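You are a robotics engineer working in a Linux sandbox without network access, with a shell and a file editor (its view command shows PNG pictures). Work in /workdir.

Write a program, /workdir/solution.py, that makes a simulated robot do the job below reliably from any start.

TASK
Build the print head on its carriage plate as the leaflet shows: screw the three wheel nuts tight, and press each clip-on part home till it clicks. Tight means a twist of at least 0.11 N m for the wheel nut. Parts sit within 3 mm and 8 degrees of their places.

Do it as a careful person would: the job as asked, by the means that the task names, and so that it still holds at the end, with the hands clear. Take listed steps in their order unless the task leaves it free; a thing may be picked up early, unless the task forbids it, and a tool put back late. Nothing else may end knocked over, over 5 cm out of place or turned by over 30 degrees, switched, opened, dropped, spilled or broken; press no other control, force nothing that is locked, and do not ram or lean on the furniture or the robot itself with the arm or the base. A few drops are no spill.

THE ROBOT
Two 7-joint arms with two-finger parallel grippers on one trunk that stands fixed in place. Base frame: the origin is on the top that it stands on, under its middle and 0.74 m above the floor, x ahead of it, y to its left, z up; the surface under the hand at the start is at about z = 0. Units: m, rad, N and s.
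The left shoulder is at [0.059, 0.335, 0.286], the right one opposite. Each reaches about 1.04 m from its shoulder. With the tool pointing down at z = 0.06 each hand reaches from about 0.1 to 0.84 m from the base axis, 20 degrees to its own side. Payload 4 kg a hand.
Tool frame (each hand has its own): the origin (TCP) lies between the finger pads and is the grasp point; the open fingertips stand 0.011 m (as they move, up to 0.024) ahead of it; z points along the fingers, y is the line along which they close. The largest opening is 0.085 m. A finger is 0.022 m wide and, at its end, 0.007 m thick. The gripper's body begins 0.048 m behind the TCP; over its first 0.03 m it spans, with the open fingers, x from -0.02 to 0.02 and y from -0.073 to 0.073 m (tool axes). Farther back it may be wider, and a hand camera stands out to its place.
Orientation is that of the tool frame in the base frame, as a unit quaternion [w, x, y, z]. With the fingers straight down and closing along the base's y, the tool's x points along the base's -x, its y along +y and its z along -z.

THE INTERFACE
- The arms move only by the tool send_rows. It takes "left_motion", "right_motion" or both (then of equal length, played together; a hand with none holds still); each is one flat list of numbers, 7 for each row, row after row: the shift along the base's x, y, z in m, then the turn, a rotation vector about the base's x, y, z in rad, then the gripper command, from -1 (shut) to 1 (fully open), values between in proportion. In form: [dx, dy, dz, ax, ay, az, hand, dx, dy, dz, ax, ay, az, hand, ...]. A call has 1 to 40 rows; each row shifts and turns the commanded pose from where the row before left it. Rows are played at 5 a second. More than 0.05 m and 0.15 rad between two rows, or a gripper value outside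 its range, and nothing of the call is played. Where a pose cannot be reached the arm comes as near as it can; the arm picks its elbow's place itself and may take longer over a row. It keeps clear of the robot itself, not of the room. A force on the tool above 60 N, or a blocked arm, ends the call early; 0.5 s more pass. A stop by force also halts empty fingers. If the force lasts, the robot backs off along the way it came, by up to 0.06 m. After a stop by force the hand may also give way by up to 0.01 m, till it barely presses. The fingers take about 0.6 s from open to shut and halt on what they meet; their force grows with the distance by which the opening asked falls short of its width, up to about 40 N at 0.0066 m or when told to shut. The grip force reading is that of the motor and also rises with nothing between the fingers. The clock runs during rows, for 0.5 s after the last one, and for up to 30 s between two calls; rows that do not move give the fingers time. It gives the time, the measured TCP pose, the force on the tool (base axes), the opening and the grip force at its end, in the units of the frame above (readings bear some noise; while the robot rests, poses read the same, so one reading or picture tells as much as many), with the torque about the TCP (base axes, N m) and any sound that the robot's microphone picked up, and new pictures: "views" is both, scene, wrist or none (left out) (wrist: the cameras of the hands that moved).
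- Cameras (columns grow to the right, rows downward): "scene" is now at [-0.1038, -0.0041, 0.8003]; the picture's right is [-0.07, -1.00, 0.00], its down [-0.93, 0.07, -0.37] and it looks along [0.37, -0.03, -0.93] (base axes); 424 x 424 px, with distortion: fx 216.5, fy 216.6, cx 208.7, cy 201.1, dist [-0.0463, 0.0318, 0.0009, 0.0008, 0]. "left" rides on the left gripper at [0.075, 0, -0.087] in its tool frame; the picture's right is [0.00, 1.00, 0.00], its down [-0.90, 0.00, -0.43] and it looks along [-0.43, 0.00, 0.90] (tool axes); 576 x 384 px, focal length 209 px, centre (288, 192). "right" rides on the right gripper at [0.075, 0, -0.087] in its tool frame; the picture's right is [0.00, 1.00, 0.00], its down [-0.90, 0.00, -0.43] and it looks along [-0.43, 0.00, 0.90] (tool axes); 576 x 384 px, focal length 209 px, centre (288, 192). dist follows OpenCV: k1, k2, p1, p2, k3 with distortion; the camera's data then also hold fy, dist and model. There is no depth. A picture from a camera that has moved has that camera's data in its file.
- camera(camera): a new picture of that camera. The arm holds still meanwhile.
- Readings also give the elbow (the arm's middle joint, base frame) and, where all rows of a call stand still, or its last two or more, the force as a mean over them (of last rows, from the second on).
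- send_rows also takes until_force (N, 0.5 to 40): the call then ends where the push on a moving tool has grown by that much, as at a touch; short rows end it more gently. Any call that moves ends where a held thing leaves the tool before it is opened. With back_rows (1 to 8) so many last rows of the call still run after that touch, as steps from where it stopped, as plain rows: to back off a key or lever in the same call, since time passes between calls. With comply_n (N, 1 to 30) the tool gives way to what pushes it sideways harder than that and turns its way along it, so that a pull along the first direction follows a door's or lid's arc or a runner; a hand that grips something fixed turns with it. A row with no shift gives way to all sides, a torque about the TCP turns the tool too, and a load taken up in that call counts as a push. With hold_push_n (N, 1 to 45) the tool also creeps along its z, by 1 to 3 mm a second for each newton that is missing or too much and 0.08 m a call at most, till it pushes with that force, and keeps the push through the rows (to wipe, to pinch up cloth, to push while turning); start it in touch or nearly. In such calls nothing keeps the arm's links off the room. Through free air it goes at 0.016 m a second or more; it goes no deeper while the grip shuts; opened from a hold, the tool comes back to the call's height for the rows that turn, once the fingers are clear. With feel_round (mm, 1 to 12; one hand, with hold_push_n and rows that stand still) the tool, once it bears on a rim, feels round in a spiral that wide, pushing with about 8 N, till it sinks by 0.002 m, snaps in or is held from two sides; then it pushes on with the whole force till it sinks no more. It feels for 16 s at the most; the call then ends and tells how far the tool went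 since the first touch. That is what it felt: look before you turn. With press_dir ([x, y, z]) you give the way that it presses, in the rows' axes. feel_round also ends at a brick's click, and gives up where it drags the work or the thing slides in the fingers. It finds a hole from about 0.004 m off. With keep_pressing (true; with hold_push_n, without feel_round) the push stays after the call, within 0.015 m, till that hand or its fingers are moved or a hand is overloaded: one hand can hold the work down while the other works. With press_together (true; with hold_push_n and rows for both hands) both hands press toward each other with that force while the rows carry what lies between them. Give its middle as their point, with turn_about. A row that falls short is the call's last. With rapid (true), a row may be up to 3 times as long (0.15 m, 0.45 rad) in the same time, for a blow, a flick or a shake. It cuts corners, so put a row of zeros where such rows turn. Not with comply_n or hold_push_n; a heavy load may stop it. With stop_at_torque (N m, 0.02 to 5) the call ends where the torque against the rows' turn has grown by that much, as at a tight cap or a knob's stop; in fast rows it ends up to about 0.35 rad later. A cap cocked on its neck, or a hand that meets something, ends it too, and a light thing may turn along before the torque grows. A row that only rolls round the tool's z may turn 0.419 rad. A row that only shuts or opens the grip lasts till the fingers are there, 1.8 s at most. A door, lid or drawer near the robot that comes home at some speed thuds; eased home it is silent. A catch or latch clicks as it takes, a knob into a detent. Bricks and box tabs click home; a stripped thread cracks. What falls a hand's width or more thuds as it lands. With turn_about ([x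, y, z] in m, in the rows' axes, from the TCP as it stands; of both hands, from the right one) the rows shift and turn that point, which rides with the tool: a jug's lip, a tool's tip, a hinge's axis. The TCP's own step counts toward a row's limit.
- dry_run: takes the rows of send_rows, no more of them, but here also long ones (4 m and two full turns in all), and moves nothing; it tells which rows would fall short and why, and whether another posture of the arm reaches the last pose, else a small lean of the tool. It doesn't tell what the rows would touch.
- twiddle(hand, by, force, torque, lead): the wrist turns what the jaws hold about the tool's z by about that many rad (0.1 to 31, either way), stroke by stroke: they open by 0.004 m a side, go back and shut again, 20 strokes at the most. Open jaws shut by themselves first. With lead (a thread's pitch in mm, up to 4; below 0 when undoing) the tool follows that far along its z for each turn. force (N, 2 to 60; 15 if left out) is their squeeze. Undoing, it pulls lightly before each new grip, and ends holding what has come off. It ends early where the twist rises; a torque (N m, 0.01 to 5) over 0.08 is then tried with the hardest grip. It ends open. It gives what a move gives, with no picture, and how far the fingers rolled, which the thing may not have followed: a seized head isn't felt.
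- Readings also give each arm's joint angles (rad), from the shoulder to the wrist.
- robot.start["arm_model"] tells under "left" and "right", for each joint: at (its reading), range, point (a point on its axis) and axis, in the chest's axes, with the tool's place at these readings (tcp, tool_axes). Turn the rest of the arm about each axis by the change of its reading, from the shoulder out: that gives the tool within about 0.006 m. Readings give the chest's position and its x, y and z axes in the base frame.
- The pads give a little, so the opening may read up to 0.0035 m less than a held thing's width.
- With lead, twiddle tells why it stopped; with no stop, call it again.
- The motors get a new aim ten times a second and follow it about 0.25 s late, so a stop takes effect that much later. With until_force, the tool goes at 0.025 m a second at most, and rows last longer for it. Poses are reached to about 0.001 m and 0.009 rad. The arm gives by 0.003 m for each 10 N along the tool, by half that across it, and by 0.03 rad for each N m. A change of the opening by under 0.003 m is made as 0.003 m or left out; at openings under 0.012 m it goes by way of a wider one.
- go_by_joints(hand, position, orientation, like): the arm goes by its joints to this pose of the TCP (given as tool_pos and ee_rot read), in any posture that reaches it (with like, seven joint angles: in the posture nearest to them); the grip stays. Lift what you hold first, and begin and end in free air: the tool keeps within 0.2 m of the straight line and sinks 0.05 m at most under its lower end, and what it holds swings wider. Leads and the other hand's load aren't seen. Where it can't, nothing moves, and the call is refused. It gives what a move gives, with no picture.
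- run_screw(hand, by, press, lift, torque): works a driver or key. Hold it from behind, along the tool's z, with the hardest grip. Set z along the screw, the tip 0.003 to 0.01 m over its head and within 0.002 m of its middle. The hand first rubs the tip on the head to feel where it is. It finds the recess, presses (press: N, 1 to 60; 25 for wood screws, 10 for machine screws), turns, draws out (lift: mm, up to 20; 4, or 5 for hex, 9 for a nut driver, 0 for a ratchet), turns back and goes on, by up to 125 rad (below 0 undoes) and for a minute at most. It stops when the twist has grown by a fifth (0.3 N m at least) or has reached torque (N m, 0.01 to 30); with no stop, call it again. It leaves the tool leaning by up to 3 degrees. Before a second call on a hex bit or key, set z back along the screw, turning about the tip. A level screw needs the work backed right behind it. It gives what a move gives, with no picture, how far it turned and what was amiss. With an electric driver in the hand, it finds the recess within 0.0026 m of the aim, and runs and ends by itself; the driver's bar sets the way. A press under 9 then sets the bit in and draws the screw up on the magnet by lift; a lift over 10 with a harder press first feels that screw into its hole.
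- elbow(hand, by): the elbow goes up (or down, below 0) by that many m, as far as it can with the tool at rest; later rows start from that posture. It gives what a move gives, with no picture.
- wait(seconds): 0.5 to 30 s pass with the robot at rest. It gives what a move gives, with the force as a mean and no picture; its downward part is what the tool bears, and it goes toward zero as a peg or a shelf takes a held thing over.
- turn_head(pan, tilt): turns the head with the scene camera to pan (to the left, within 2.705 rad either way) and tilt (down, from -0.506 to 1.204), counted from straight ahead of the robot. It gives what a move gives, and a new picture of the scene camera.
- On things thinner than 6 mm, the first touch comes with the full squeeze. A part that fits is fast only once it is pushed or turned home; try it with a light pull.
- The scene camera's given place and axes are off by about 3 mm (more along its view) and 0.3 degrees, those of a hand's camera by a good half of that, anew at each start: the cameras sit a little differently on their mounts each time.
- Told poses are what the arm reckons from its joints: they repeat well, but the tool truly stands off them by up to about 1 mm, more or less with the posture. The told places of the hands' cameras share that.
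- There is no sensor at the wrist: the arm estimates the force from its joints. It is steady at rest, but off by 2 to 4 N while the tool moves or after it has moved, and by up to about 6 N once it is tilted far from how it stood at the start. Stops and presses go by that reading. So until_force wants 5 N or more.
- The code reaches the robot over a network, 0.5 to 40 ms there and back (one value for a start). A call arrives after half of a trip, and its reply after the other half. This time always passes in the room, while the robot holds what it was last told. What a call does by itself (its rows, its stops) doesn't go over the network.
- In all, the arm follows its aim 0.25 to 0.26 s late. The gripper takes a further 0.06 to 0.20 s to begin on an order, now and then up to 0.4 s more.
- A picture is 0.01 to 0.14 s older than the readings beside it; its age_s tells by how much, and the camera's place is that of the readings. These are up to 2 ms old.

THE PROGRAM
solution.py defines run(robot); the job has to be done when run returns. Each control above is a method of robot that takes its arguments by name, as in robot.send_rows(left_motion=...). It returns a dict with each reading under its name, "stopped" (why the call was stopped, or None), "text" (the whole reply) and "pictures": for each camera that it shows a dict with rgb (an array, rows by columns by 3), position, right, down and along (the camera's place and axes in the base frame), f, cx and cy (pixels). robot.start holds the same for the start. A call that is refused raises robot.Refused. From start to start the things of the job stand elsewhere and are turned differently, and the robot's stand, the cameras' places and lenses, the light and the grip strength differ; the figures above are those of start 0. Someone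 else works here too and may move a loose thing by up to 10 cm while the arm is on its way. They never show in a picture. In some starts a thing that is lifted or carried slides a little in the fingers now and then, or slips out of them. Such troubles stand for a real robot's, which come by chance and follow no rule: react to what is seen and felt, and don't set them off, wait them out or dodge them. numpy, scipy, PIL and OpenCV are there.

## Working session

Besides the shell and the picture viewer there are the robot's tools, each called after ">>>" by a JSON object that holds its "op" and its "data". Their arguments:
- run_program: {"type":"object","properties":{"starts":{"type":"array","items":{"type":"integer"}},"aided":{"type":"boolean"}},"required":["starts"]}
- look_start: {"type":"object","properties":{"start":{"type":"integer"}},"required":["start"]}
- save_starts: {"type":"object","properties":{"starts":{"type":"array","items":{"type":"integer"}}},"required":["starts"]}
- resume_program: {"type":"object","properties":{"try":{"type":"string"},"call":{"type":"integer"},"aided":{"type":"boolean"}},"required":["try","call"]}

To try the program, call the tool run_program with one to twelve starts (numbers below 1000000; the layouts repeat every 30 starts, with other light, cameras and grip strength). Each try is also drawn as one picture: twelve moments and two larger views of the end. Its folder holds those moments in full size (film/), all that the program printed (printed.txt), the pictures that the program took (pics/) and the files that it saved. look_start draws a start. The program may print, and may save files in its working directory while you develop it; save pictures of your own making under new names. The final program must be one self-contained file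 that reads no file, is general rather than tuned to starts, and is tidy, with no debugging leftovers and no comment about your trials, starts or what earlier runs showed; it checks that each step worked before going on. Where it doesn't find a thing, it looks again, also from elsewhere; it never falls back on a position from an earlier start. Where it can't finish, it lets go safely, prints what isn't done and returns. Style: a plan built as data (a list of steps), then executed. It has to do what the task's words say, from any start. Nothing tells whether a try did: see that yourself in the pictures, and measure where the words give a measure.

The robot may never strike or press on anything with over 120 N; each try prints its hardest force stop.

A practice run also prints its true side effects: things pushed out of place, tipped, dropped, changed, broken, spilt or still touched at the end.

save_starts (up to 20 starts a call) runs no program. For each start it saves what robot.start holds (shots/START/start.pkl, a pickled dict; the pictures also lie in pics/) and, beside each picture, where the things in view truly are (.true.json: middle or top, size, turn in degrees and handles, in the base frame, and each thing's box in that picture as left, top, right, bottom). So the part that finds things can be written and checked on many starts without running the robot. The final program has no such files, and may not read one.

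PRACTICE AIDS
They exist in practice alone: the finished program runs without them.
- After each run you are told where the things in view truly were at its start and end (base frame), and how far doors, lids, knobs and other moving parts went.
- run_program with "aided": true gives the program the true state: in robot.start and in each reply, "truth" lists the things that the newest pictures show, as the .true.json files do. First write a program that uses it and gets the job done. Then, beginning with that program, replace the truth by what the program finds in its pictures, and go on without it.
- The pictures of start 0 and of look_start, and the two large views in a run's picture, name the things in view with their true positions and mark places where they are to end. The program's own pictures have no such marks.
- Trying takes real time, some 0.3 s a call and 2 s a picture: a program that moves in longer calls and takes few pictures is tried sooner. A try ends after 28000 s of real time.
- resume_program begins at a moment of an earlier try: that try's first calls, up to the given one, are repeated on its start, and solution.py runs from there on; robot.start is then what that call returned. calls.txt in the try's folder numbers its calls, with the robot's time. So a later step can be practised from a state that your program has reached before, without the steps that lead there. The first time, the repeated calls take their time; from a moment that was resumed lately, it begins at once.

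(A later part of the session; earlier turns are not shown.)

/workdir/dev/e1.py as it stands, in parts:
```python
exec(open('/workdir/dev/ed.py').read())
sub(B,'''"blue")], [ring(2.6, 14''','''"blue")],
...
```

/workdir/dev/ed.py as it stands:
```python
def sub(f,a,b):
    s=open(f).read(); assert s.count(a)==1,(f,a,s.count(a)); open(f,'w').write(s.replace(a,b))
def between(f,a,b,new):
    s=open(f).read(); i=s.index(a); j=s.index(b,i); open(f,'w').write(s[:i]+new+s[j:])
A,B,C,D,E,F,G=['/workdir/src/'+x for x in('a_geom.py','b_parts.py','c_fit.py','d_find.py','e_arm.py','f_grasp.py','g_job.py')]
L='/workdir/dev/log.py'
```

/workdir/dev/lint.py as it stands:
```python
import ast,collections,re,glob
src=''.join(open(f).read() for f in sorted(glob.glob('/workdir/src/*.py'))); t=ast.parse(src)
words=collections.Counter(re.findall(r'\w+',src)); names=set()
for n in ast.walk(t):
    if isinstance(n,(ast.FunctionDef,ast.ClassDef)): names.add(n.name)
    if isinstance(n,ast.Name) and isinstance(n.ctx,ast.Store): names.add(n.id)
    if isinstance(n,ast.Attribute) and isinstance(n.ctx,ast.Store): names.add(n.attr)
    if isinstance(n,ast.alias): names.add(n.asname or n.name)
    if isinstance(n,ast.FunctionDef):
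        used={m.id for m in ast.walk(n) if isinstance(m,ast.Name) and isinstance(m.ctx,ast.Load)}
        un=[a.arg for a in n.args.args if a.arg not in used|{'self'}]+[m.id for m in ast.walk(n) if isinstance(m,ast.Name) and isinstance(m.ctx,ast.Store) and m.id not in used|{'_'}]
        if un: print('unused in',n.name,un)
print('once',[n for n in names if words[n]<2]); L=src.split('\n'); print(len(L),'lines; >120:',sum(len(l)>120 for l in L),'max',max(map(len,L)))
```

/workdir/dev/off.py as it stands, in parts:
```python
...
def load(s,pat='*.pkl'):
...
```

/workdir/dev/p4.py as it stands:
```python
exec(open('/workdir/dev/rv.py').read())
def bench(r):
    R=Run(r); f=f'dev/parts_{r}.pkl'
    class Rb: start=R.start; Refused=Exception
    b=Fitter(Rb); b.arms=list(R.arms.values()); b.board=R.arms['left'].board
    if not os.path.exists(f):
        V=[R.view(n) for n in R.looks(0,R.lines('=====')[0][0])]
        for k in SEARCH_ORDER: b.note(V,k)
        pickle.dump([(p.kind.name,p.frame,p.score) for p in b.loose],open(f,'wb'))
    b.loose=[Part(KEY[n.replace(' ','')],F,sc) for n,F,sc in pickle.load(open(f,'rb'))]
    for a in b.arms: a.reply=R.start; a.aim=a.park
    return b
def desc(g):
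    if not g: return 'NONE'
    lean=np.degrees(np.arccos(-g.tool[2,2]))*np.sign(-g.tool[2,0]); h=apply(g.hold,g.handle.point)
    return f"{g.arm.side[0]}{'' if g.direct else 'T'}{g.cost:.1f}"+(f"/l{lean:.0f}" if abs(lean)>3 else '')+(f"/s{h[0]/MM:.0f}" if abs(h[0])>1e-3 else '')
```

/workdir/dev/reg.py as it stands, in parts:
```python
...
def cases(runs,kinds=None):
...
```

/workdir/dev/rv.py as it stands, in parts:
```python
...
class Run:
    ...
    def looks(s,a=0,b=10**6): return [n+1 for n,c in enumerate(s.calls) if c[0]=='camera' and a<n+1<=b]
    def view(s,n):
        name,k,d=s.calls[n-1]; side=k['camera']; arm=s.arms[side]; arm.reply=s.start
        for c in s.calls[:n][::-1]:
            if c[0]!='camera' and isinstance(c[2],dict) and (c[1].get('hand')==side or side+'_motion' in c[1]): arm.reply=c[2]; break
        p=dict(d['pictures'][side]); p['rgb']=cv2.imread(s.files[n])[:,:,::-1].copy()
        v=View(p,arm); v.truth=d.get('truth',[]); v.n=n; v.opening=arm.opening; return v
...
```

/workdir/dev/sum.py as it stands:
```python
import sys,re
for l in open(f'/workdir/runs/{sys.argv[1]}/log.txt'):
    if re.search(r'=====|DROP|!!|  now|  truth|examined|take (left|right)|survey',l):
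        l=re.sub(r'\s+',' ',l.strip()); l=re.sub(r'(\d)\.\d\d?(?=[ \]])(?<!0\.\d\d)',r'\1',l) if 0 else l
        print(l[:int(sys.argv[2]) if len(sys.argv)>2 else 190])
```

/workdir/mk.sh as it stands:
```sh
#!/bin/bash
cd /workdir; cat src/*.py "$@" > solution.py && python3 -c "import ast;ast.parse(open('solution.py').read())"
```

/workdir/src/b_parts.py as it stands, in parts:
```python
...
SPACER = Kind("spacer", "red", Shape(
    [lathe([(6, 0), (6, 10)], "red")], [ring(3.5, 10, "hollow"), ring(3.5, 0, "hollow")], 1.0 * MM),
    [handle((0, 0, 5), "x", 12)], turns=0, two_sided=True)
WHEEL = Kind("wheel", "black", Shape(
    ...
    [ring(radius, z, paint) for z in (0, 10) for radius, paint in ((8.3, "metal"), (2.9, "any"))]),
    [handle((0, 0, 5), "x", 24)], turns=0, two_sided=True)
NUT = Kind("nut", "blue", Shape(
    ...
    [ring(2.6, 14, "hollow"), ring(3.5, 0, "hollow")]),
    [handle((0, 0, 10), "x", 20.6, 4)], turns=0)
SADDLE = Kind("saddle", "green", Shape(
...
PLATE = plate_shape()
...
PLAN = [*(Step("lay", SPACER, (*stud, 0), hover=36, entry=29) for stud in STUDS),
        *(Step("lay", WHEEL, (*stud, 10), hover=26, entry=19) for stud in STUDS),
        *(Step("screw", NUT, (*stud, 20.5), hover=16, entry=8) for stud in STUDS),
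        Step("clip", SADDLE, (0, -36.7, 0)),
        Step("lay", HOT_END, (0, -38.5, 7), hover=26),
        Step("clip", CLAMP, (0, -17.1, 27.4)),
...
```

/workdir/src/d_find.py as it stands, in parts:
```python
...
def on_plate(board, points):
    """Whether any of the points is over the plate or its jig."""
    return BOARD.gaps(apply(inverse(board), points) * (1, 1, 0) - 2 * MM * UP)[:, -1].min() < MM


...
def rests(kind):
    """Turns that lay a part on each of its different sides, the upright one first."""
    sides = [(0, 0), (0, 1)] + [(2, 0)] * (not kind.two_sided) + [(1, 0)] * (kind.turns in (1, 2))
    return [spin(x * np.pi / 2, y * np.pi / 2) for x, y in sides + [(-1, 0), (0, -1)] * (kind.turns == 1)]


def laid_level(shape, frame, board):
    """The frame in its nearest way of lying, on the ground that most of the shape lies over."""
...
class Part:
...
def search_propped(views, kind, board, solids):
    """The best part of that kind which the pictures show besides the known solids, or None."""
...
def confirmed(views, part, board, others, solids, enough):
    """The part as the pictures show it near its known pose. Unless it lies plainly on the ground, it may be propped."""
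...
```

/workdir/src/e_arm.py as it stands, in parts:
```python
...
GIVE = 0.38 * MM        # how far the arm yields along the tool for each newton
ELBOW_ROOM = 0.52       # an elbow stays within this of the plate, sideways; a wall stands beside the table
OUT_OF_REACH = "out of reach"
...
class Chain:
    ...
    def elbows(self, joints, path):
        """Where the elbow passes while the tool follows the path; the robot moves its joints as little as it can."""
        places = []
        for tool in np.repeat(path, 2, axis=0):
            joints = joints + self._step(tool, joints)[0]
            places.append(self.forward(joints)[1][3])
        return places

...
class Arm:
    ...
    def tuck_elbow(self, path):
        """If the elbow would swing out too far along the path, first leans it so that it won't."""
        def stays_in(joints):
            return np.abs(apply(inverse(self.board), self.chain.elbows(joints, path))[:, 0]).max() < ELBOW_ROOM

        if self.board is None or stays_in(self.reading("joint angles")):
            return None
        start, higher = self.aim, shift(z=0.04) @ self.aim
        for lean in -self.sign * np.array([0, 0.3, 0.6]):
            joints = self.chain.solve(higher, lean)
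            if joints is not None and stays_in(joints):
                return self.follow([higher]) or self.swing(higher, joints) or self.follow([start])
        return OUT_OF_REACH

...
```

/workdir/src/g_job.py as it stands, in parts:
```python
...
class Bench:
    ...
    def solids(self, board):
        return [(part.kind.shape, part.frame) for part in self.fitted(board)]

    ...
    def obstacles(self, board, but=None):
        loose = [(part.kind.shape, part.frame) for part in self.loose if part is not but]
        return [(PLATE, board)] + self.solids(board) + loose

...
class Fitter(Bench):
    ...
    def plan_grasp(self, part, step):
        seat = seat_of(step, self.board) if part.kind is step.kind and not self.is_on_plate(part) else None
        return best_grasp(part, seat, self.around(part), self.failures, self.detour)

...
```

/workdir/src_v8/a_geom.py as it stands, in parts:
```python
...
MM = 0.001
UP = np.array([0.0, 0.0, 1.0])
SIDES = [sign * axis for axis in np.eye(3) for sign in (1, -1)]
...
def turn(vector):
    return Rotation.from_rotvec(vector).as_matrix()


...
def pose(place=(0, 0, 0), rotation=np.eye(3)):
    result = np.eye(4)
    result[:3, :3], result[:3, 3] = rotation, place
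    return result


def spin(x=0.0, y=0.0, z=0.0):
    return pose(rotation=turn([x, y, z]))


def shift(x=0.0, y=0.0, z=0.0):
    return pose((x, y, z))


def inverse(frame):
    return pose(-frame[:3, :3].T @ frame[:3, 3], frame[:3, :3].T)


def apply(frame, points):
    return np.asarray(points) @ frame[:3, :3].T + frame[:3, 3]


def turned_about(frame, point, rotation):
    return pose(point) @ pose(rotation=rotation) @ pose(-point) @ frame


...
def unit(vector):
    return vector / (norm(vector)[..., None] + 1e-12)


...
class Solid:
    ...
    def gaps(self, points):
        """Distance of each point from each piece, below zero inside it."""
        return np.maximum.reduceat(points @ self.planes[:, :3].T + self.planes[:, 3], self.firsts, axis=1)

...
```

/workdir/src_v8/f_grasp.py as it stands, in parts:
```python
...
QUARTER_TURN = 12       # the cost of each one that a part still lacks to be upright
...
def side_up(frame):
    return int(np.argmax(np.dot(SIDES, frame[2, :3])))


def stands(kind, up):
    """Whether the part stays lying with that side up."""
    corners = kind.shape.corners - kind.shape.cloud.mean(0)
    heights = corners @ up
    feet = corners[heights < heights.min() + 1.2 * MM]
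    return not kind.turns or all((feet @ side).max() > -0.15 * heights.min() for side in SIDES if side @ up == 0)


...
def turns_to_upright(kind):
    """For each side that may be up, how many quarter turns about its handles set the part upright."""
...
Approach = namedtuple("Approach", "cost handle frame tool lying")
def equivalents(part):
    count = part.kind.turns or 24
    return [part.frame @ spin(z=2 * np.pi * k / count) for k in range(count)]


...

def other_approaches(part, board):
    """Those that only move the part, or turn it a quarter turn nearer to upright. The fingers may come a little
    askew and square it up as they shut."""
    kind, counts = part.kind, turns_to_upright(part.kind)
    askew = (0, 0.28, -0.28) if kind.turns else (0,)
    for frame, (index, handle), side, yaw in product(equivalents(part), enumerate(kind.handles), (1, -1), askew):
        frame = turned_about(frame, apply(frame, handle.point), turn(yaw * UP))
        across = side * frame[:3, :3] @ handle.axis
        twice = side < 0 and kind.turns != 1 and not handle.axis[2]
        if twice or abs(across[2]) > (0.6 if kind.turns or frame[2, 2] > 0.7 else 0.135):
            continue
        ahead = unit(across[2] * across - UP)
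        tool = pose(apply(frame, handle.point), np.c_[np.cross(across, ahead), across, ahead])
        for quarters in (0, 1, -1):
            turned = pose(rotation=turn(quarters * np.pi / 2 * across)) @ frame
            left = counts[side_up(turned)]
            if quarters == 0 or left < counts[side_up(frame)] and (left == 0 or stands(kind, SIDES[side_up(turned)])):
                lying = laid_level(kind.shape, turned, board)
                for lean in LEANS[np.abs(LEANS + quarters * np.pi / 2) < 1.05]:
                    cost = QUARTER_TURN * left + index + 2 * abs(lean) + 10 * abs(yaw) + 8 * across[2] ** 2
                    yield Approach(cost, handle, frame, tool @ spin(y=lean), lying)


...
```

```bash
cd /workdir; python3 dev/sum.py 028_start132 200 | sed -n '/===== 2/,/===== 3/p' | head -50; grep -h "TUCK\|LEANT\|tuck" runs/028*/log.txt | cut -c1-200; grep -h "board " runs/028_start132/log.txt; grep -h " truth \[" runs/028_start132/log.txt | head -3
```

```text
[67 124s c14] ===== 2 spacer
[69 128s c14] examined spacer [122.83 183.08 5. ] up [-0. -0. 1.] score 0.88 moved 0.3 | truth off [-0.17 0.08 -0. ] yaw 0 tilt 0
[69 128s c15] take right direct cost 6.8 lean 0 slide 0.0 depth 3.0 w 12 open 24
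[76 138s c15] DROP spacer [260.94 -42.08 71.69]
[89 159s c17] now ['spacer [267.88 -53.88 18.85] up [-0.98 0.19 0.05] score 0.61 PROPPED']
[89 159s c17] truth [([0.326, -0.009, 0.018], -137.0, 0), ([0.268, -0.054, 0.019], -153.0, 90), ([0.327, -0.079, 0.018], -177.0, 0)]
[89 159s c17] !! the spacer has slipped out of the fingers
[97 176s c20] examined spacer [267.68 -53.69 18.3 ] up [-0.98 -0.18 0.01] score 0.56 PROPPED moved 0.6 | truth off [-0.32 0.31 -0.7 ] yaw 0 tilt 90
[97 176s c21] !! the fingers can't get at the spacer
[105 195s c26] examined spacer [267.74 -53.88 18.37] up [-1. -0.05 0. ] score 0.38 PROPPED moved 0.2 | truth off [-0.26 0.12 -0.63] yaw 0 tilt 90
[105 195s c27] !! the fingers can't get at the spacer
[113 216s c31] examined spacer [267.66 -53.75 18.35] up [-0.96 -0.29 0.03] score 0.57 PROPPED moved 0.2 | truth off [-0.34 0.25 -0.65] yaw 0 tilt 90
[113 216s c32] !! the fingers can't get at the spacer
[121 234s c35] examined spacer [267.65 -53.78 18.41] up [-0.99 0.15 -0.02] score 0.62 PROPPED moved 0.1 | truth off [-0.35 0.22 -0.59] yaw 0 tilt 90
[121 234s c37] !! the fingers can't get at the spacer
[129 255s c40] examined spacer [267.93 -53.59 18.17] up [-0.99 -0.11 -0. ] score 0.45 PROPPED moved 0.4 | truth off [-0.07 0.41 -0.83] yaw 0 tilt 90
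[129 255s c42] !! the fingers can't get at the spacer
[137 273s c45] examined spacer [267.86 -53.7 18.55] up [-0.99 0.11 0.01] score 0.53 moved 0.4 | truth off [-0.14 0.3 -0.45] yaw 0 tilt 90
[137 273s c46] !! the fingers can't get at the spacer
[145 293s c48] examined spacer [267.74 -53.83 18.41] up [-1. -0.09 0. ] score 0.59 moved 0.2 | truth off [-0.26 0.17 -0.59] yaw 0 tilt 90
[145 293s c49] !! the fingers can't get at the spacer
[153 310s c51] examined spacer [267.77 -53.88 18.93] up [-1. -0. -0.] score 0.57 moved 0.5 | truth off [-0.23 0.12 -0.07] yaw 0 tilt 90
[153 310s c52] !! the fingers can't get at the spacer
[161 327s c54] examined spacer [267.79 -53.7 18.27] up [-0.99 0.16 -0.01] score 0.54 moved 0.7 | truth off [-0.21 0.3 -0.73] yaw 0 tilt 90
[161 327s c55] !! the fingers can't get at the spacer
[169 344s c56] examined spacer [267.81 -53.82 18.94] up [-1. 0. -0.] score 0.61 moved 0.7 | truth off [-0.19 0.18 -0.06] yaw 0 tilt 90
[169 344s c57] !! the fingers can't get at the spacer
[177 362s c61] examined spacer [267.77 -54.12 17.64] up [-0.99 0.01 -0.12] score 0.38 moved 1.3 | truth off [-0.23 -0.12 -1.36] yaw 0 tilt 90
[177 362s c61] take right DETOUR up->[-0. -0. 1.] cost 13.7 lean 45 slide 4.0 depth 0.5 w 12 open 24
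[182 373s c61] !! the spacer is not between the fingers
[191 396s c62] examined spacer [267.5 -53.75 18.99] up [-1. 0. 0.] score 0.52 moved 1.4 | truth off [-0.5 0.25 -0.01] yaw 0 tilt 90
[191 396s c63] !! the fingers can't get at the spacer
[202 428s c65] examined spacer [267.83 -53.76 17.96] up [-0.98 0.19 -0.01] score 0.45 moved 1.1 | truth off [-0.17 0.24 -1.04] yaw 0 tilt 90
[202 428s c66] !! the fingers can't get at the spacer
[202 428s c66] !! STUCK 2 the fingers can't get at the spacer
[202 428s c66] ===== 3 wheel
[466 920s c133]   TUCK right None [ 1.02  0.54 -0.    1.91  0.28  1.17  0.36] [ 1.    0.54 -0.02  1.91  0.28  1.17  0.35]
[1068 2097s c282]   TUCK left None [1.11 0.84 0.   1.25 0.28 1.5  0.51] [ 1.11  0.84 -0.01  1.25  0.28  1.5   0.51]
[352 663s c52]   TUCK right None [0.99 0.54 0.3  1.92 0.43 0.93 0.94] [0.96 0.53 0.26 1.92 0.44 0.94 0.93]
[202 428s c66] !! STUCK 2 the fingers can't get at the spacer
[1069 2290s c315]   TUCK right None [1.05 0.92 0.   1.08 0.28 1.58 0.52] [ 1.04  0.92 -0.02  1.08  0.29  1.59  0.51]
[36 73s c10] board left [267.73 -44.79  13.     0.04   0.1  -90.08] trim [ 0.92  0.14  0.63 -0.26 -0.19 -0.06]
[36 73s c10] board right [268.04 -44.59  13.     0.07   0.12 -90.14] trim [-0.43  0.19 -0.82 -0.14  0.01  0.13]
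[89 159s c17]   truth [([0.326, -0.009, 0.018], -137.0, 0), ([0.268, -0.054, 0.019], -153.0, 90), ([0.327, -0.079, 0.018], -177.0, 0)]
[323 663s c99]   truth [([0.376, -0.079, 0.014], 48.0, 0), ([0.221, 0.15, 0.014], -85.0, 0), ([0.327, -0.009, 0.028], -1.0, 0)]
[398 776s c111]   truth [([0.274, 0.303, 0.016], -159.0, 0), ([0.332, -0.104, 0.023], 21.0, 90), ([0.326, -0.01, 0.045], 20.0, 0)]
```

```bash
cd /workdir && for s in 122 126 141; do echo "#### $s"; python3 dev/sum.py 028_start$s 175 | sed -n '/===== 7/,$p' | grep -v "slipped\|  *now \|direct" | sed 's/ moved [0-9.]* | truth off/ off/; s/ slide.*//' | cut -d' ' -f1,4- ; done | head -190
```

```text
#### 122
[257 ===== 7 nut
[259 examined nut [368.44 185.29 15.99] up [0. 0. 1.] score 0.80 off [-0.56 0.29 -0.01] yaw 0 tilt 0
[266 DROP nut [369.18 -47.12 71.96]
[271 truth [([0.376, 0.04, 0.045], 141.0, 0), ([0.363, 0.319, 0.016], -1.0, 0), ([0.344, -0.076, 0.018], 38.0, 167)]
[279 examined nut [343.44 -75.91 18.16] up [-0.17 -0.12 -0.98] score 0.62 PROPPED off [-0.56 0.09 0.16] yaw 0 tilt 167
[279 take right DETOUR up->[-0. -1. 0.] cost 23.7 lean 38
[292 examined nut [362.5 319.45 15.99] up [0. 0. 1.] score 0.82 off [-0.5 0.45 -0.01] yaw 0 tilt 0
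[304 ===== 8 nut
[313 examined nut [ 415.73 -194.7 19.22] up [-1. -0. -0.] score 0.63 trust 2.5 off [-1.27 -0.7 0.22] yaw 0 tilt 90
[313 take right DETOUR up->[ 0. -0. 1.] cost 7.7 lean 30
[325 examined nut [ 435.93 -234.99 15.99] up [ 0. -0. 1.] score 0.80 trust 2.5 off [-2.07 0.01 -0.01] yaw 0 tilt 0
[339 ===== 9 saddle
[341 examined saddle [ 251.65 -129.61 24.77] up [0. 0. 1.] score 0.72 off [-1.35 -0.61 -0.23] yaw 0 tilt 0
[349 !! slid saddle
[349 DROP over seat saddle
[363 truth [([0.28, 0.005, 0.03], -89.0, 0)]
[371 examined saddle [278.53 4.23 29.14] up [ 0. -0. 1.] score 0.62 off [-1.47 -0.77 -0.86] yaw 1 tilt 0
[371 take right DETOUR up->[ 0. -0. 1.] cost 6.2 lean -0
[382 examined saddle [ 417.23 -214.28 24.78] up [ 0. -0. 1.] score 0.68 off [-1.77 -0.28 -0.22] yaw 0 tilt 0
[396 ===== 10 hot end
[398 examined hot end [ 193.73 -150.28 11.03] up [0. 0. 1.] score 0.49 off [-2.27 0.72 0.03] yaw 0 tilt 0
[398 take right DETOUR up->[-0. -0. 1.] cost 7.1 lean 15
[409 examined hot end [ 417.11 -214.1 20.04] up [0. 0. 1.] score 0.49 off [-0.89 0.9 0.04] yaw 1 tilt 0
[416 DROP hot end [279.01 -11.06 72.27]
[429 truth [([0.289, -0.024, 0.024], 74.0, 169)]
[437 examined hot end [286.5 -24.66 23.9 ] up [ 0.21 -0.01 -0.98] score 0.46 PROPPED off [-2.5 -0.66 -0.1 ] yaw 0 tilt 169
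[437 take right DETOUR up->[0.95 0. 0.32] cost 27.3 lean 30
[459 examined hot end [ 274.46 -137.05 20.01] up [0.95 0. 0.32] score 0.46 trust 2.5 off [-2.54 -1.05 0.01] yaw 0 tilt 72
[459 take right DETOUR up->[ 0. -0. 1.] cost 13.9 lean 30
[473 examined hot end [ 415.03 -217.55 20.04] up [-0. 0. 1.] score 0.50 trust 2.5 off [-2.97 -0.55 0.04] yaw 0 tilt 0
[486 ===== 11 clamp
[494 examined clamp [ 160.72 -304.75 5.63] up [-0. -0. 1.] score 0.73 off [-1.28 0.25 -0.37] yaw 1 tilt 0
[494 take right DETOUR up->[-0. -0. 1.] cost 8.1 lean 30
[511 examined clamp [ 416.42 -215.27 14.43] up [0. 0. 1.] score 0.79 off [-1.58 -0.27 -0.57] yaw -0 tilt 0
[519 DROP over seat clamp
[533 truth [([0.301, 0.005, 0.047], 89.0, 0)]
[541 examined clamp [299.26 4.44 46.44] up [-0. 0.01 1. ] score 0.53 PROPPED off [-1.74 -0.56 -0.56] yaw -0 tilt 0
[541 take right DETOUR up->[-0. 0. 1.] cost 9.6 lean 0
[558 examined clamp [ 416. -215.3 14.42] up [0. 0. 1.] score 0.81 off [-2. -0.3 -0.58] yaw -0 tilt 0
[578 ===== 12 shroud
[580 examined shroud [ 366.56 -136.08 27.64] up [ 0. -0. 1.] score 0.60 off [-1.44 -1.08 -0.36] yaw 1 tilt 0
[587 DROP shroud [249.65 25.04 71.63]
[592 truth [([0.248, 0.128, 0.027], -35.0, 90)]
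[602 examined shroud [247.45 128.69 26.95] up [-1. -0. -0.] score 0.52 off [-0.55 0.69 -0.05] yaw 5 tilt 90
[602 take left DETOUR up->[-1. -0. -0.] cost 18.6 lean 8
[610 truth [([0.24, 0.136, 0.027], -34.0, 90)]
[618 examined shroud [239.57 136.14 26.93] up [-1. 0. -0.] score 0.57 off [-0.43 0.14 -0.07] yaw 18 tilt 90
[618 take left DETOUR up->[-1. 0. -0.] cost 19.0 lean 8
[636 examined shroud [376.92 163.99 26.95] up [-1. 0. -0.] score 0.62 off [-1.08 -1.01 -0.05] yaw 27 tilt 90
[636 take right DETOUR up->[ 0. -0. 1.] cost 13.4 lean -30
[647 examined shroud [ 374.89 -155.52 27.68] up [-0. 0. 1.] score 0.57 trust 2.5 off [-2.11 -0.52 -0.32] yaw 1 tilt 0
[667 ===== 13 fan
[669 examined fan [ 455.4 -303.9 13.95] up [ 0. -0. 1.] score 0.69 off [-1.6 0.1 -0.05] yaw 0 tilt 0
[677 DROP over seat fan
[691 truth [([0.275, 0.005, 0.053], 90.0, 0)]
[699 examined fan [273.34 3.49 52.49] up [0. 0.01 1. ] score 0.66 PROPPED off [-1.66 -1.51 -0.51] yaw 0 tilt 0
[699 take right DETOUR up->[0. 0. 1.] cost 7.2 lean -0
[708 truth [([0.401, -0.154, 0.014], 55.0, 0)]
[716 examined fan [ 398.79 -154.62 13.91] up [-0. 0. 1.] score 0.69 off [-2.21 -0.62 -0.09] yaw 0 tilt 0
[736 ===== 14 guard
[744 examined guard [ 324.21 -314.96 13.38] up [ 0. -0. 1.] score 0.94 off [-1.79 0.04 -0.62] yaw -0 tilt 0
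[752 DROP over seat guard
[766 truth [([0.275, 0.007, 0.059], 91.0, 9)]
[774 examined guard [273.07 5.36 58.41] up [-0.21 0.03 0.98] score 0.74 PROPPED off [-1.93 -1.64 -0.59] yaw 0 tilt 9
[774 take right DETOUR up->[0. 0. 1.] cost 7.5 lean -2
[791 examined guard [ 395.73 -155.26 13.4 ] up [-0. 0. 1.] score 0.96 off [-1.27 -1.26 -0.6 ] yaw 0 tilt 0
[812 ===== 15 blower
[815 examined blower [ 381.07 -293.02 15.47] up [0. 0. 1.] score 0.68 off [-1.93 -0.02 -0.53] yaw 0 tilt 0
[822 DROP blower [257.3 -50.82 71.27]
[827 truth [([0.235, -0.084, 0.018], -73.0, 9)]
[835 examined blower [233.22 -84.64 18.71] up [-0.15 0. 0.99] score 0.64 off [-1.78 -0.64 0.71] yaw -0 tilt 9
[835 take right DETOUR up->[-0. 0. 1.] cost 7.0 lean 8
[846 examined blower [ 397.65 -153.66 15.44] up [0. 0. 1.] score 0.71 off [-1.35 -0.66 -0.56] yaw 1 tilt 0
[866 ===== 16 probe
[875 examined probe [301.66 317.53 16.48] up [-0. -0. 1.] score 0.68 off [-0.34 0.53 -0.52] yaw 0 tilt 0
[884 DROP probe [273.94 53.09 71.95]
[889 truth [([0.222, 0.036, 0.018], 0.0, 75)]
[897 examined probe [221.73 36.38 17.35] up [-0.25 0.05 0.97] score 0.50 off [-0.27 0.38 -0.65] yaw -15 tilt 75
[897 take left DETOUR up->[-0. 0. 1.] cost 7.8 lean 14
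[914 examined probe [398.25 206.01 16.18] up [1. 0. 0.] score 0.78 off [-0.75 0.01 0.18] yaw -107 tilt 90
[914 take left DETOUR up->[-0. -1. -0.] cost 23.2 lean 30
[931 examined probe [396.11 204.58 31.95] up [ 0. -1. -0.] score 0.56 off [-0.89 0.58 -0.05] yaw -1 tilt 90
[931 take left DETOUR up->[-0. 0. 1.] cost 13.2 lean 30
[948 examined probe [396.25 204.15 16.37] up [ 0. -0. 1.] score 0.64 trust 2.5 off [-0.75 0.15 -0.63] yaw -1 tilt 0
[968 ===== 17 belt grip
[971 examined belt grip [434.35 -66.53 16.49] up [-0. 0. 1.] score 0.49 moved 0.4
[978 DROP belt grip [315.07 49.85 72.06]
[991 truth [([0.322, 0.057, 0.021], 93.0, 0)]
[999 examined belt grip [320.48 56.39 20.46] up [-0. 0. 1.] score 0.58 off [-1.52 -0.61 -0.54] yaw 0 tilt 0
[999 take right DETOUR up->[-0. 0. 1.] cost 7.5 lean 0
[1010 examined belt grip [ 397.63 -134.36 16.5 ] up [-0. 0. 1.] score 0.55 off [-1.37 -0.36 -0.5 ] yaw 0 tilt 0
[1030 ===== 18 belt grip
[1033 examined belt grip [464.45 159.52 16.5 ] up [0. 0. 1.] score 0.47 moved 0.8
[1040 DROP belt grip [336.52 -42.88 71.98]
[1053 truth []
[1061 examined belt grip [338.18 -30.98 19.99] up [ 0.02 0.01 -1. ] score 0.69 PROPPED moved 0.5
[1061 take left DETOUR up->[1. 0. 0.] cost 21.3 lean 30
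[1081 examined belt grip [398.83 148.48 17.87] up [-1. 0. 0.] score 0.52 trust 2.5 moved 2.5
[1081 take left DETOUR up->[-0. -0. 1.] cost 10.5 lean 30
[1092 examined belt grip [396.03 144.64 16.49] up [0. 0. 1.] score 0.43 trust 2.5 moved 0.2
#### 126
[252 ===== 7 nut
[254 examined nut [350.16 337.45 15.99] up [-0. 0. 1.] score 0.77 off [ 0.16 0.45 -0.01] yaw 0 tilt 0
[261 DROP nut [369.83 -42.96 71.77]
[276 truth [([0.307, 0.342, 0.016], 7.0, 0), ([0.356, -0.071, 0.019], -150.0, 161), ([0.376, 0.04, 0.045], -176.0, 0)]
[285 examined nut [355.45 -70.57 18.47] up [-0.29 -0.17 -0.94] score 0.59 PROPPED off [-0.55 0.43 -0.53] yaw 0 tilt 161
[285 take right DETOUR up->[-0. -1. 0.] cost 24.0 lean 30
[297 examined nut [306.65 342.2 15.99] up [ 0. -0. 1.] score 0.73 off [-0.35 0.2 -0.01] yaw 0 tilt 0
[297 take left DETOUR up->[ 0. -0. 1.] cost 8.8 lean 15
[308 examined nut [418.37 245.84 15.99] up [0. 0. 1.] score 0.78 off [ 0.37 -0.16 -0.01] yaw 0 tilt 0
[316 !! slid nut
[316 !! no mount nut
[323 examined nut [418.17 244.92 15.99] up [0. 0. 1.] score 0.78 off [ 0.17 0.92 -0.01] yaw 0 tilt 0
[335 ===== 8 nut
[344 examined nut [ 417.55 -194.85 19.26] up [-1. 0. -0.] score 0.64 trust 2.5 off [0.55 0.15 0.26] yaw 0 tilt 90
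[344 take right DETOUR up->[-0. -0. 1.] cost 7.6 lean 30
[359 examined nut [ 415.95 -193.96 16. ] up [ 0. -0. 1.] score 0.73 trust 2.5 off [-1.05 0.04 -0. ] yaw 0 tilt 0
[371 ===== 9 saddle
[373 examined saddle [ 268.61 -129.7 24.75] up [0. 0. 1.] score 0.65 off [-0.39 0.3 -0.25] yaw -0 tilt 0
[380 DROP saddle [290.96 -16.11 71.9 ]
[393 truth [([0.291, -0.016, 0.029], -84.0, 0)]
[401 examined saddle [290.4 -16.11 28.68] up [-0. 0. 1.] score 0.56 off [-0.6 -0.11 -0.32] yaw 0 tilt 0
[401 take right DETOUR up->[-0. 0. 1.] cost 8.5 lean 0
[417 truth [([0.295, -0.017, 0.029], -85.0, 0)]
[425 examined saddle [294.86 -16.33 28.65] up [-0. 0. 1.] score 0.54 off [-0.14 0.67 -0.35] yaw 1 tilt 0
[425 take right DETOUR up->[-0. 0. 1.] cost 8.6 lean -0
[436 examined saddle [ 417.2 -194.52 24.77] up [-0. 0. 1.] score 0.59 off [-0.8 0.48 -0.23] yaw -1 tilt 0
[456 ===== 10 hot end
[458 examined hot end [ 264.91 -194.56 20.04] up [0. 0. 1.] score 0.44 off [-1.09 0.44 0.04] yaw 0 tilt 0
[465 DROP hot end [272.95 -6.68 71.62]
[478 truth [([0.278, -0.002, 0.038], -76.0, 18)]
[486 examined hot end [276.71 -1.27 37.56] up [0.01 0.32 0.95] score 0.50 PROPPED off [-1.29 0.73 -0.44] yaw -0 tilt 18
[486 take right DETOUR up->[-0. -0. 1.] cost 5.6 lean 0
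[497 examined hot end [ 417.73 -194.27 20.06] up [-0. 0. 1.] score 0.42 off [-1.27 0.73 0.06] yaw -0 tilt 0
[514 ===== 11 clamp
[522 examined clamp [ 178.81 -326.31 5.46] up [0. 0. 1.] score 0.75 off [-0.19 0.69 -0.54] yaw 0 tilt 0
[522 take right DETOUR up->[-0. -0. 1.] cost 8.0 lean 30
[539 examined clamp [ 416.32 -194.79 14.28] up [-0. -0. 1.] score 0.80 off [ 0.32 0.21 -0.72] yaw 0 tilt 0
[546 DROP clamp [320.24 4.31 72.2 ]
[559 truth [([0.308, 0.005, 0.046], 21.0, 150)]
[569 examined clamp [307.9 5.07 45.34] up [-0.29 0.42 -0.86] score 0.65 PROPPED off [-0.1 0.07 -0.66] yaw 0 tilt 150
[569 take right DETOUR up->[-0. -1. -0.] cost 31.7 lean 47
[590 examined clamp [ 276.95 -136.02 14.37] up [-0. 1. -0.] score 0.71 trust 2.5 off [-0.05 -0.02 -0.63] yaw 0 tilt 90
[590 take right DETOUR up->[ 0. -0. 1.] cost 15.7 lean 30
[607 examined clamp [ 437.98 -151.46 14.29] up [-0. 0. 1.] score 0.78 trust 2.5 off [-0.02 0.54 -0.71] yaw -0 tilt 0
[627 ===== 12 shroud
[629 examined shroud [ 367.41 -134.64 27.65] up [ 0. -0. 1.] score 0.64 off [-0.59 0.36 -0.35] yaw -0 tilt 0
[636 DROP shroud [291.37 -17.81 71.94]
[641 truth [([0.296, -0.106, 0.028], 118.0, 180)]
[649 examined shroud [ 295.34 -104.78 27.5 ] up [-0. -0. -1.] score 0.40 off [-0.66 1.22 -0.5 ] yaw -0 tilt 180
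[649 take right DETOUR up->[ 0. -1. -0.] cost 19.8 lean 30
[666 examined shroud [ 417.15 -173.75 26.8 ] up [ 0. 1. -0.] score 0.49 trust 2.5 off [ 0.15 0.25 -0.2 ] yaw 0 tilt 90
[666 take right DETOUR up->[0. 0. 1.] cost 10.4 lean -30
[677 examined shroud [ 397.89 -154.27 27.66] up [0. 0. 1.] score 0.58 trust 2.5 off [-0.11 0.73 -0.34] yaw -0 tilt 0
[697 ===== 13 fan
[699 examined fan [ 304.17 -328.25 13.96] up [-0. -0. 1.] score 0.64 off [ 0.17 -0.25 -0.04] yaw 0 tilt 0
[699 take right DETOUR up->[0. 0. 1.] cost 6.2 lean 15
[710 examined fan [ 417.21 -173.99 13.96] up [-0. -0. 1.] score 0.70 off [ 0.21 0.01 -0.04] yaw -0 tilt 0
[717 DROP fan [252.28 -1.99 72. ]
[722 truth [([0.217, -0.004, 0.019], 153.0, 172)]
[730 examined fan [216.97 -4.07 18.64] up [ 0.06 0.14 -0.99] score 0.52 PROPPED off [-0.03 -0.07 -0.36] yaw -1 tilt 172
[730 take right DETOUR up->[ 0. -1. 0.] cost 27.7 lean 31
[748 examined fan [ 413.63 -156.66 13.85] up [ 0. -0. 1.] score 0.70 off [-0.37 0.34 -0.15] yaw 1 tilt 0
[768 ===== 14 guard
[776 examined guard [ 354.95 -231.53 13.35] up [-0. 0. 1.] score 0.88 off [-0.05 0.47 -0.65] yaw -0 tilt 0
[783 DROP guard [288.64 -5.98 71.84]
[788 truth [([0.255, -0.08, 0.016], -124.0, 173)]
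[796 examined guard [254.36 -79.58 13.47] up [ 0. 0. -1.] score 0.78 off [-0.64 0.42 -2.53] yaw -2 tilt 173
[796 take right DETOUR up->[ 0. -1. 0.] cost 23.8 lean 30
[813 examined guard [ 414.52 -196.7 13.28] up [ 0. 0. -1.] score 0.80 off [-0.48 0.3 -0.72] yaw -0 tilt 180
[813 take right DETOUR up->[ 0. -1. 0.] cost 22.8 lean 30
[830 examined guard [ 418.7 -174.24 26.51] up [-1. -0. -0.] score 0.63 trust 2.5 off [-0.3 -0.24 -0.49] yaw -10 tilt 90
[830 take right DETOUR up->[ 0. -0. 1.] cost 14.4 lean 45
[848 examined guard [ 417.56 -173.69 13.33] up [-0. -0. 1.] score 0.95 trust 2.5 off [-0.44 0.31 -0.67] yaw 0 tilt 0
[872 ===== 15 blower
[874 examined blower [ 453.68 -274.86 15.44] up [0. 0. 1.] score 0.66 off [-0.32 0.14 -0.56] yaw 1 tilt 0
[881 DROP blower [257.29 -58.87 72.18]
[886 truth [([0.261, -0.084, 0.018], -135.0, 5)]
[894 examined blower [261.11 -83.64 15.94] up [-0. -0. 1.] score 0.68 moved 1.3
[894 take right DETOUR up->[-0. -0. 1.] cost 7.1 lean 8
[905 examined blower [ 398.1 -174.84 15.44] up [-0. 0. 1.] score 0.72 off [-0.9 0.16 -0.56] yaw -0 tilt 0
[925 ===== 16 probe
[934 examined probe [379.56 170.84 16.28] up [-0. 0. 1.] score 0.65 off [-0.44 -0.16 -0.72] yaw 0 tilt 0
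[941 DROP probe [294.11 51.18 71.93]
[954 truth [([0.304, 0.04, 0.023], -140.0, 35)]
[964 examined probe [303.93 41.23 21.67] up [ 0.96 -0.07 -0.27] score 0.39 PROPPED off [-0.07 1.23 -1.33] yaw -166 tilt 35
[964 take left DETOUR up->[ 1. -0. -0.] cost 39.4 lean -17
[982 examined probe [398.5 163.44 16.19] up [ 0. -0. 1.] score 0.68 off [-0.5 0.44 -0.81] yaw -0 tilt 0
[996 ===== 17 belt grip
```

```bash
cd /workdir && export OPENBLAS_NUM_THREADS=1; nproc; for d in runs/01[789]*/log.txt runs/02[0-6]*/log.txt; do grep -h "slipped" $d | sed "s|^|$(basename $(dirname $d)) |"; done | cut -c1-100; ls runs/01[789]*/log.txt runs/02[0-6]*/log.txt | wc -l; cat > dev/q17.py <<'EOF'
exec(open('/workdir/dev/p4.py').read())
b=bench('026_start119'); rng=np.random.default_rng(1); N=int(sys.argv[1]); cases=[]
for i in map(int,sys.argv[2:]):
    st=PLAN[i]; k=st.kind; b.done=PLAN[:i]; sol=[(PLATE,b.board)]+b.solids(b.board); bad=[]; n=0; t=time.time()
    while n<N:
        rs=rests(k); r=rs[rng.integers(len(rs))]; xy=np.array(st.seat[:2])*MM+rng.normal(0,0.03,2)
        F=laid_level(k.shape,b.board@shift(*xy)@spin(z=rng.uniform(0,6.28))@r@pose(-k.shape.middle),b.board)
        pts=apply(F,k.shape.cloud)
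        if not stands(k,SIDES[side_up(F)]) or min(s.gaps(apply(inverse(T),pts)).min() for s,T in sol)<0 or not on_plate(b.board,pts): continue
        n+=1; p=Part(k,F,0.6,True); b.loose=[p]; b.detour=5
        if not b.plan_grasp(p,st): bad.append((np.round(xy/MM).tolist(),side_up(F))); cases.append((i,F))
    print(i,k.name,len(bad),'/',N,bad[:5],'%.0fs'%(time.time()-t),flush=True)
pickle.dump(cases,open(f'/tmp/cases_{sys.argv[2]}.pkl','wb'))
EOF
(timeout 560 python3 dev/q17.py 30 2 5 8 9 10 > /tmp/o1 &  timeout 560 python3 dev/q17.py 30 11 12 13 14 > /tmp/o2 & timeout 560 python3 dev/q17.py 30 15 16 17 > /tmp/o3; wait); cat /tmp/o1 /tmp/o2 /tmp/o3
```

```text
2
017_start19 [393 1204s c76] !! the blower has slipped out of the fingers
017_start19 [441 1321s c102] !! the probe has slipped out of the fingers
017_start19 [493 1455s c127] !! the probe has slipped out of the fingers
018_start68 [462 1286s c56] !! the guard has slipped out of the fingers
019_start61 [282 994s c48] !! the hot end has slipped out of the fingers
019_start65 [166 315s c53] !! the wheel has slipped out of the fingers
019_start65 [199 370s c60] !! the nut has slipped out of the fingers
019_start65 [321 1084s c71] !! the hot end has slipped out of the fingers
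025_start19 [356 1084s c40] !! the fan has slipped out of the fingers
025_start68 [558 1430s c57] !! the belt grip has slipped out of the fingers
026_start114 [450 1281s c68] !! the guard has slipped out of the fingers
026_start119 [528 1542s c99] !! the fan has slipped out of the fingers
32
2 spacer 0 / 30 [] 55s
5 wheel 1 / 30 [([-35.0, 23.0], 1)] 49s
8 nut 4 / 30 [([-9.0, 61.0], 1), ([-27.0, 6.0], 1), ([-33.0, 36.0], 1), ([30.0, -4.0], 1)] 132s
9 saddle 2 / 30 [([37.0, -110.0], 4), ([13.0, -94.0], 4)] 96s
10 hot end 0 / 30 [] 29s
11 clamp 2 / 30 [([-15.0, 9.0], 5), ([5.0, -1.0], 1)] 86s
12 shroud 1 / 30 [([1.0, -102.0], 5)] 54s
13 fan 0 / 30 [] 68s
14 guard 0 / 30 [] 60s
15 blower 0 / 30 [] 60s
16 probe 1 / 30 [([-23.0, 24.0], 4)] 43s
17 belt grip 0 / 30 [] 80s
```

```bash
cd /workdir && export OPENBLAS_NUM_THREADS=1; cat > /tmp/e2.py <<'EOF'
exec(open('/workdir/dev/ed.py').read())
sub(B,'[handle((0, 0, 5), "x", 12)], turns=0','[handle((0, 0, 5), "x", 12), handle((0, 0, 5), "z", 10)], turns=0')
sub(B,'[handle((0, 0, 5), "x", 24)], turns=0','[handle((0, 0, 5), "x", 24), handle((0, 0, 5), "z", 10)], turns=0')
sub(B,'[handle((0, 0, 10), "x", 20.6, 4)], turns=0','[handle((0, 0, 10), "x", 20.6, 4), handle((0, 0, 7), "z", 14)], turns=0')
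between(F,'    askew = (0, 0.28, -0.28) if kind.turns else (0,)','        ahead = unit(across[2] * across - UP)','''    for index, handle in enumerate(kind.handles):
        yield from (approach._replace(cost=approach.cost + index) for approach in approaches_by(handle, part, board))
XXXX
''')
EOF
grep -n "def other_approaches" -A 24 src/f_grasp.py >/dev/null; python3 - <<'EOF'
exec(open('/workdir/dev/ed.py').read())
sub(B,'[handle((0, 0, 5), "x", 12)], turns=0','[handle((0, 0, 5), "x", 12), handle((0, 0, 5), "z", 10)], turns=0')
sub(B,'[handle((0, 0, 5), "x", 24)], turns=0','[handle((0, 0, 5), "x", 24), handle((0, 0, 5), "z", 10)], turns=0')
sub(B,'[handle((0, 0, 10), "x", 20.6, 4)], turns=0','[handle((0, 0, 10), "x", 20.6, 4), handle((0, 0, 7), "z", 14)], turns=0')
between(F,'def other_approaches','        ahead = unit(across[2] * across - UP)','''def pinches(part):
    """The different ways to close on the part, as (cost, handle, frame of the part, the line of closing). The fingers
    may come a little askew and square the part up as they shut."""
    kind = part.kind
    for rank, handle in enumerate(kind.handles):
        by_ends = handle.axis[2] > 0
        by_rim = not kind.turns and not by_ends
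        frames = [part.frame] if by_ends else equivalents(part)
        sides = (1, -1) if by_ends or kind.turns == 1 else (1,)
        for frame, side, yaw in product(frames, sides, (0,) if by_rim else (0, 0.28, -0.28)):
            frame = turned_about(frame, apply(frame, handle.point), turn(yaw * UP))
            across = side * frame[:3, :3] @ handle.axis
            if abs(across[2]) < (0.135 if by_rim and frame[2, 2] < 0.7 else 0.6):
                yield rank + 10 * abs(yaw) + 8 * across[2] ** 2, handle, frame, across


def other_approaches(part, board):
    """Those that only move the part, or turn it a quarter turn nearer to upright."""
    kind, counts = part.kind, turns_to_upright(part.kind)
    for cost, handle, frame, across in pinches(part):
''')
sub(F,'''                    cost = QUARTER_TURN * left + index + 2 * abs(lean) + 10 * abs(yaw) + 8 * across[2] ** 2
                    yield Approach(cost, handle, frame, tool @ spin(y=lean), lying)''','''                    yield Approach(cost + QUARTER_TURN * left + 2 * abs(lean), handle, frame, tool @ spin(y=lean), lying)''')
EOF
./mk.sh; python3 dev/lint.py; cat > dev/q18.py <<'EOF'
exec(open('/workdir/dev/p4.py').read())
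b=bench('028_start132'); R=Run('028_start132'); b.done=PLAN[:2]
V=[R.view(n) for n in R.looks(161,169)]; sol=b.obstacles(b.board)
p=search_propped(V,SPACER,b.board,[(PLATE,b.board)]+b.solids(b.board)); p=confirmed(V,p,b.board,[],sol,1.0); print(p.place,p.frame[:3,2])
b.loose=[q for q in b.loose if q.kind is not SPACER]+[p]; b.detour=5; t=time.time(); g=b.plan_grasp(p,PLAN[2]); print(desc(g),g and g.handle,time.time()-t)
b=bench('026_start119')
for f in glob.glob('/tmp/cases_*.pkl'):
    for i,F in pickle.load(open(f,'rb')):
        b.done=PLAN[:i]; p=Part(PLAN[i].kind,F,.6,True); b.loose=[p]; b.detour=5; t=time.time(); print(i,p.kind.name,np.round(apply(inverse(b.board),p.place)/MM),np.round(inverse(b.board)@F,1)[:3,2],desc(b.plan_grasp(p,PLAN[i])),'%.1f'%(time.time()-t))
EOF
python3 dev/q18.py
```

```text
once ['__post_init__', 'run']
1988 lines; >120: 1 max 121
[ 0.27 -0.05  0.02] [ 0.44 -0.9  -0.04]
rT19.6 Handle(point=array([0.  , 0.  , 0.01]), axis=array([0., 0., 1.]), width=0.01, depth=0.003) 0.7535312175750732
5 wheel [-35.  23.  12.] [ 1.  -0.2  0. ] lT18.4 1.3
8 nut [-9. 61. 10.] [ 0.  1. -0.] lT18.7/s-4 0.6
8 nut [-27.   6.  10.] [-0.1  1.  -0. ] lT18.2 0.5
8 nut [-33.  36.  10.] [ 0.2  1.  -0. ] NONE 4.3
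8 nut [30. -4. 10.] [-0.7 -0.7  0. ] rT18.1 0.5
9 saddle [  37. -110.    3.] [-0.  0.  1.] NONE 11.5
9 saddle [ 13. -94.   3.] [-0.  0.  1.] NONE 12.4
16 probe [-23.  24.   7.] [-0.  0.  1.] NONE 8.2
11 clamp [-15.   9.   5.] [ 0. -0. -1.] NONE 8.0
11 clamp [ 5. -1. 17.] [-0.8 -0.6 -0. ] NONE 7.6
12 shroud [   1. -102.    6.] [ 0. -0. -1.] NONE 17.6
```

```bash
cd /workdir && python3 - <<'EOF'
exec(open('/workdir/dev/ed.py').read())
sub(F,'''                    yield Approach(cost + QUARTER_TURN * left + 2 * abs(lean), handle, frame, tool @ spin(y=lean), lying)''','''                    total = cost + QUARTER_TURN * left + 2 * abs(lean)
                    yield Approach(total, handle, frame, tool @ spin(y=lean), lying)''')
sub(E,'ELBOW_ROOM = 0.52       # an elbow stays within this of the plate, sideways; a wall stands beside the table','ELBOW_ROOM = 0.52       # how far to the right of the plate an elbow may go; beyond it stands a wall')
sub(E,'return np.abs(apply(inverse(self.board), self.chain.elbows(joints, path))[:, 0]).max() < ELBOW_ROOM','return apply(inverse(self.board), self.chain.elbows(joints, path))[:, 0].max() < ELBOW_ROOM')
sub(E,'for lean in -self.sign * np.array([0, 0.3, 0.6]):','for lean in (0, 0.3, 0.6):')
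sub(E,'"""If the elbow would swing out too far along the path, first leans it so that it won\'t."""','"""If the elbow would swing near the wall along the path, first leans it away."""')
EOF
./mk.sh; python3 dev/lint.py; cp -r src src_v9; ./mk.sh dev/log.py
```

```text
once ['__post_init__', 'run']
1989 lines; >120: 0 max 120
```

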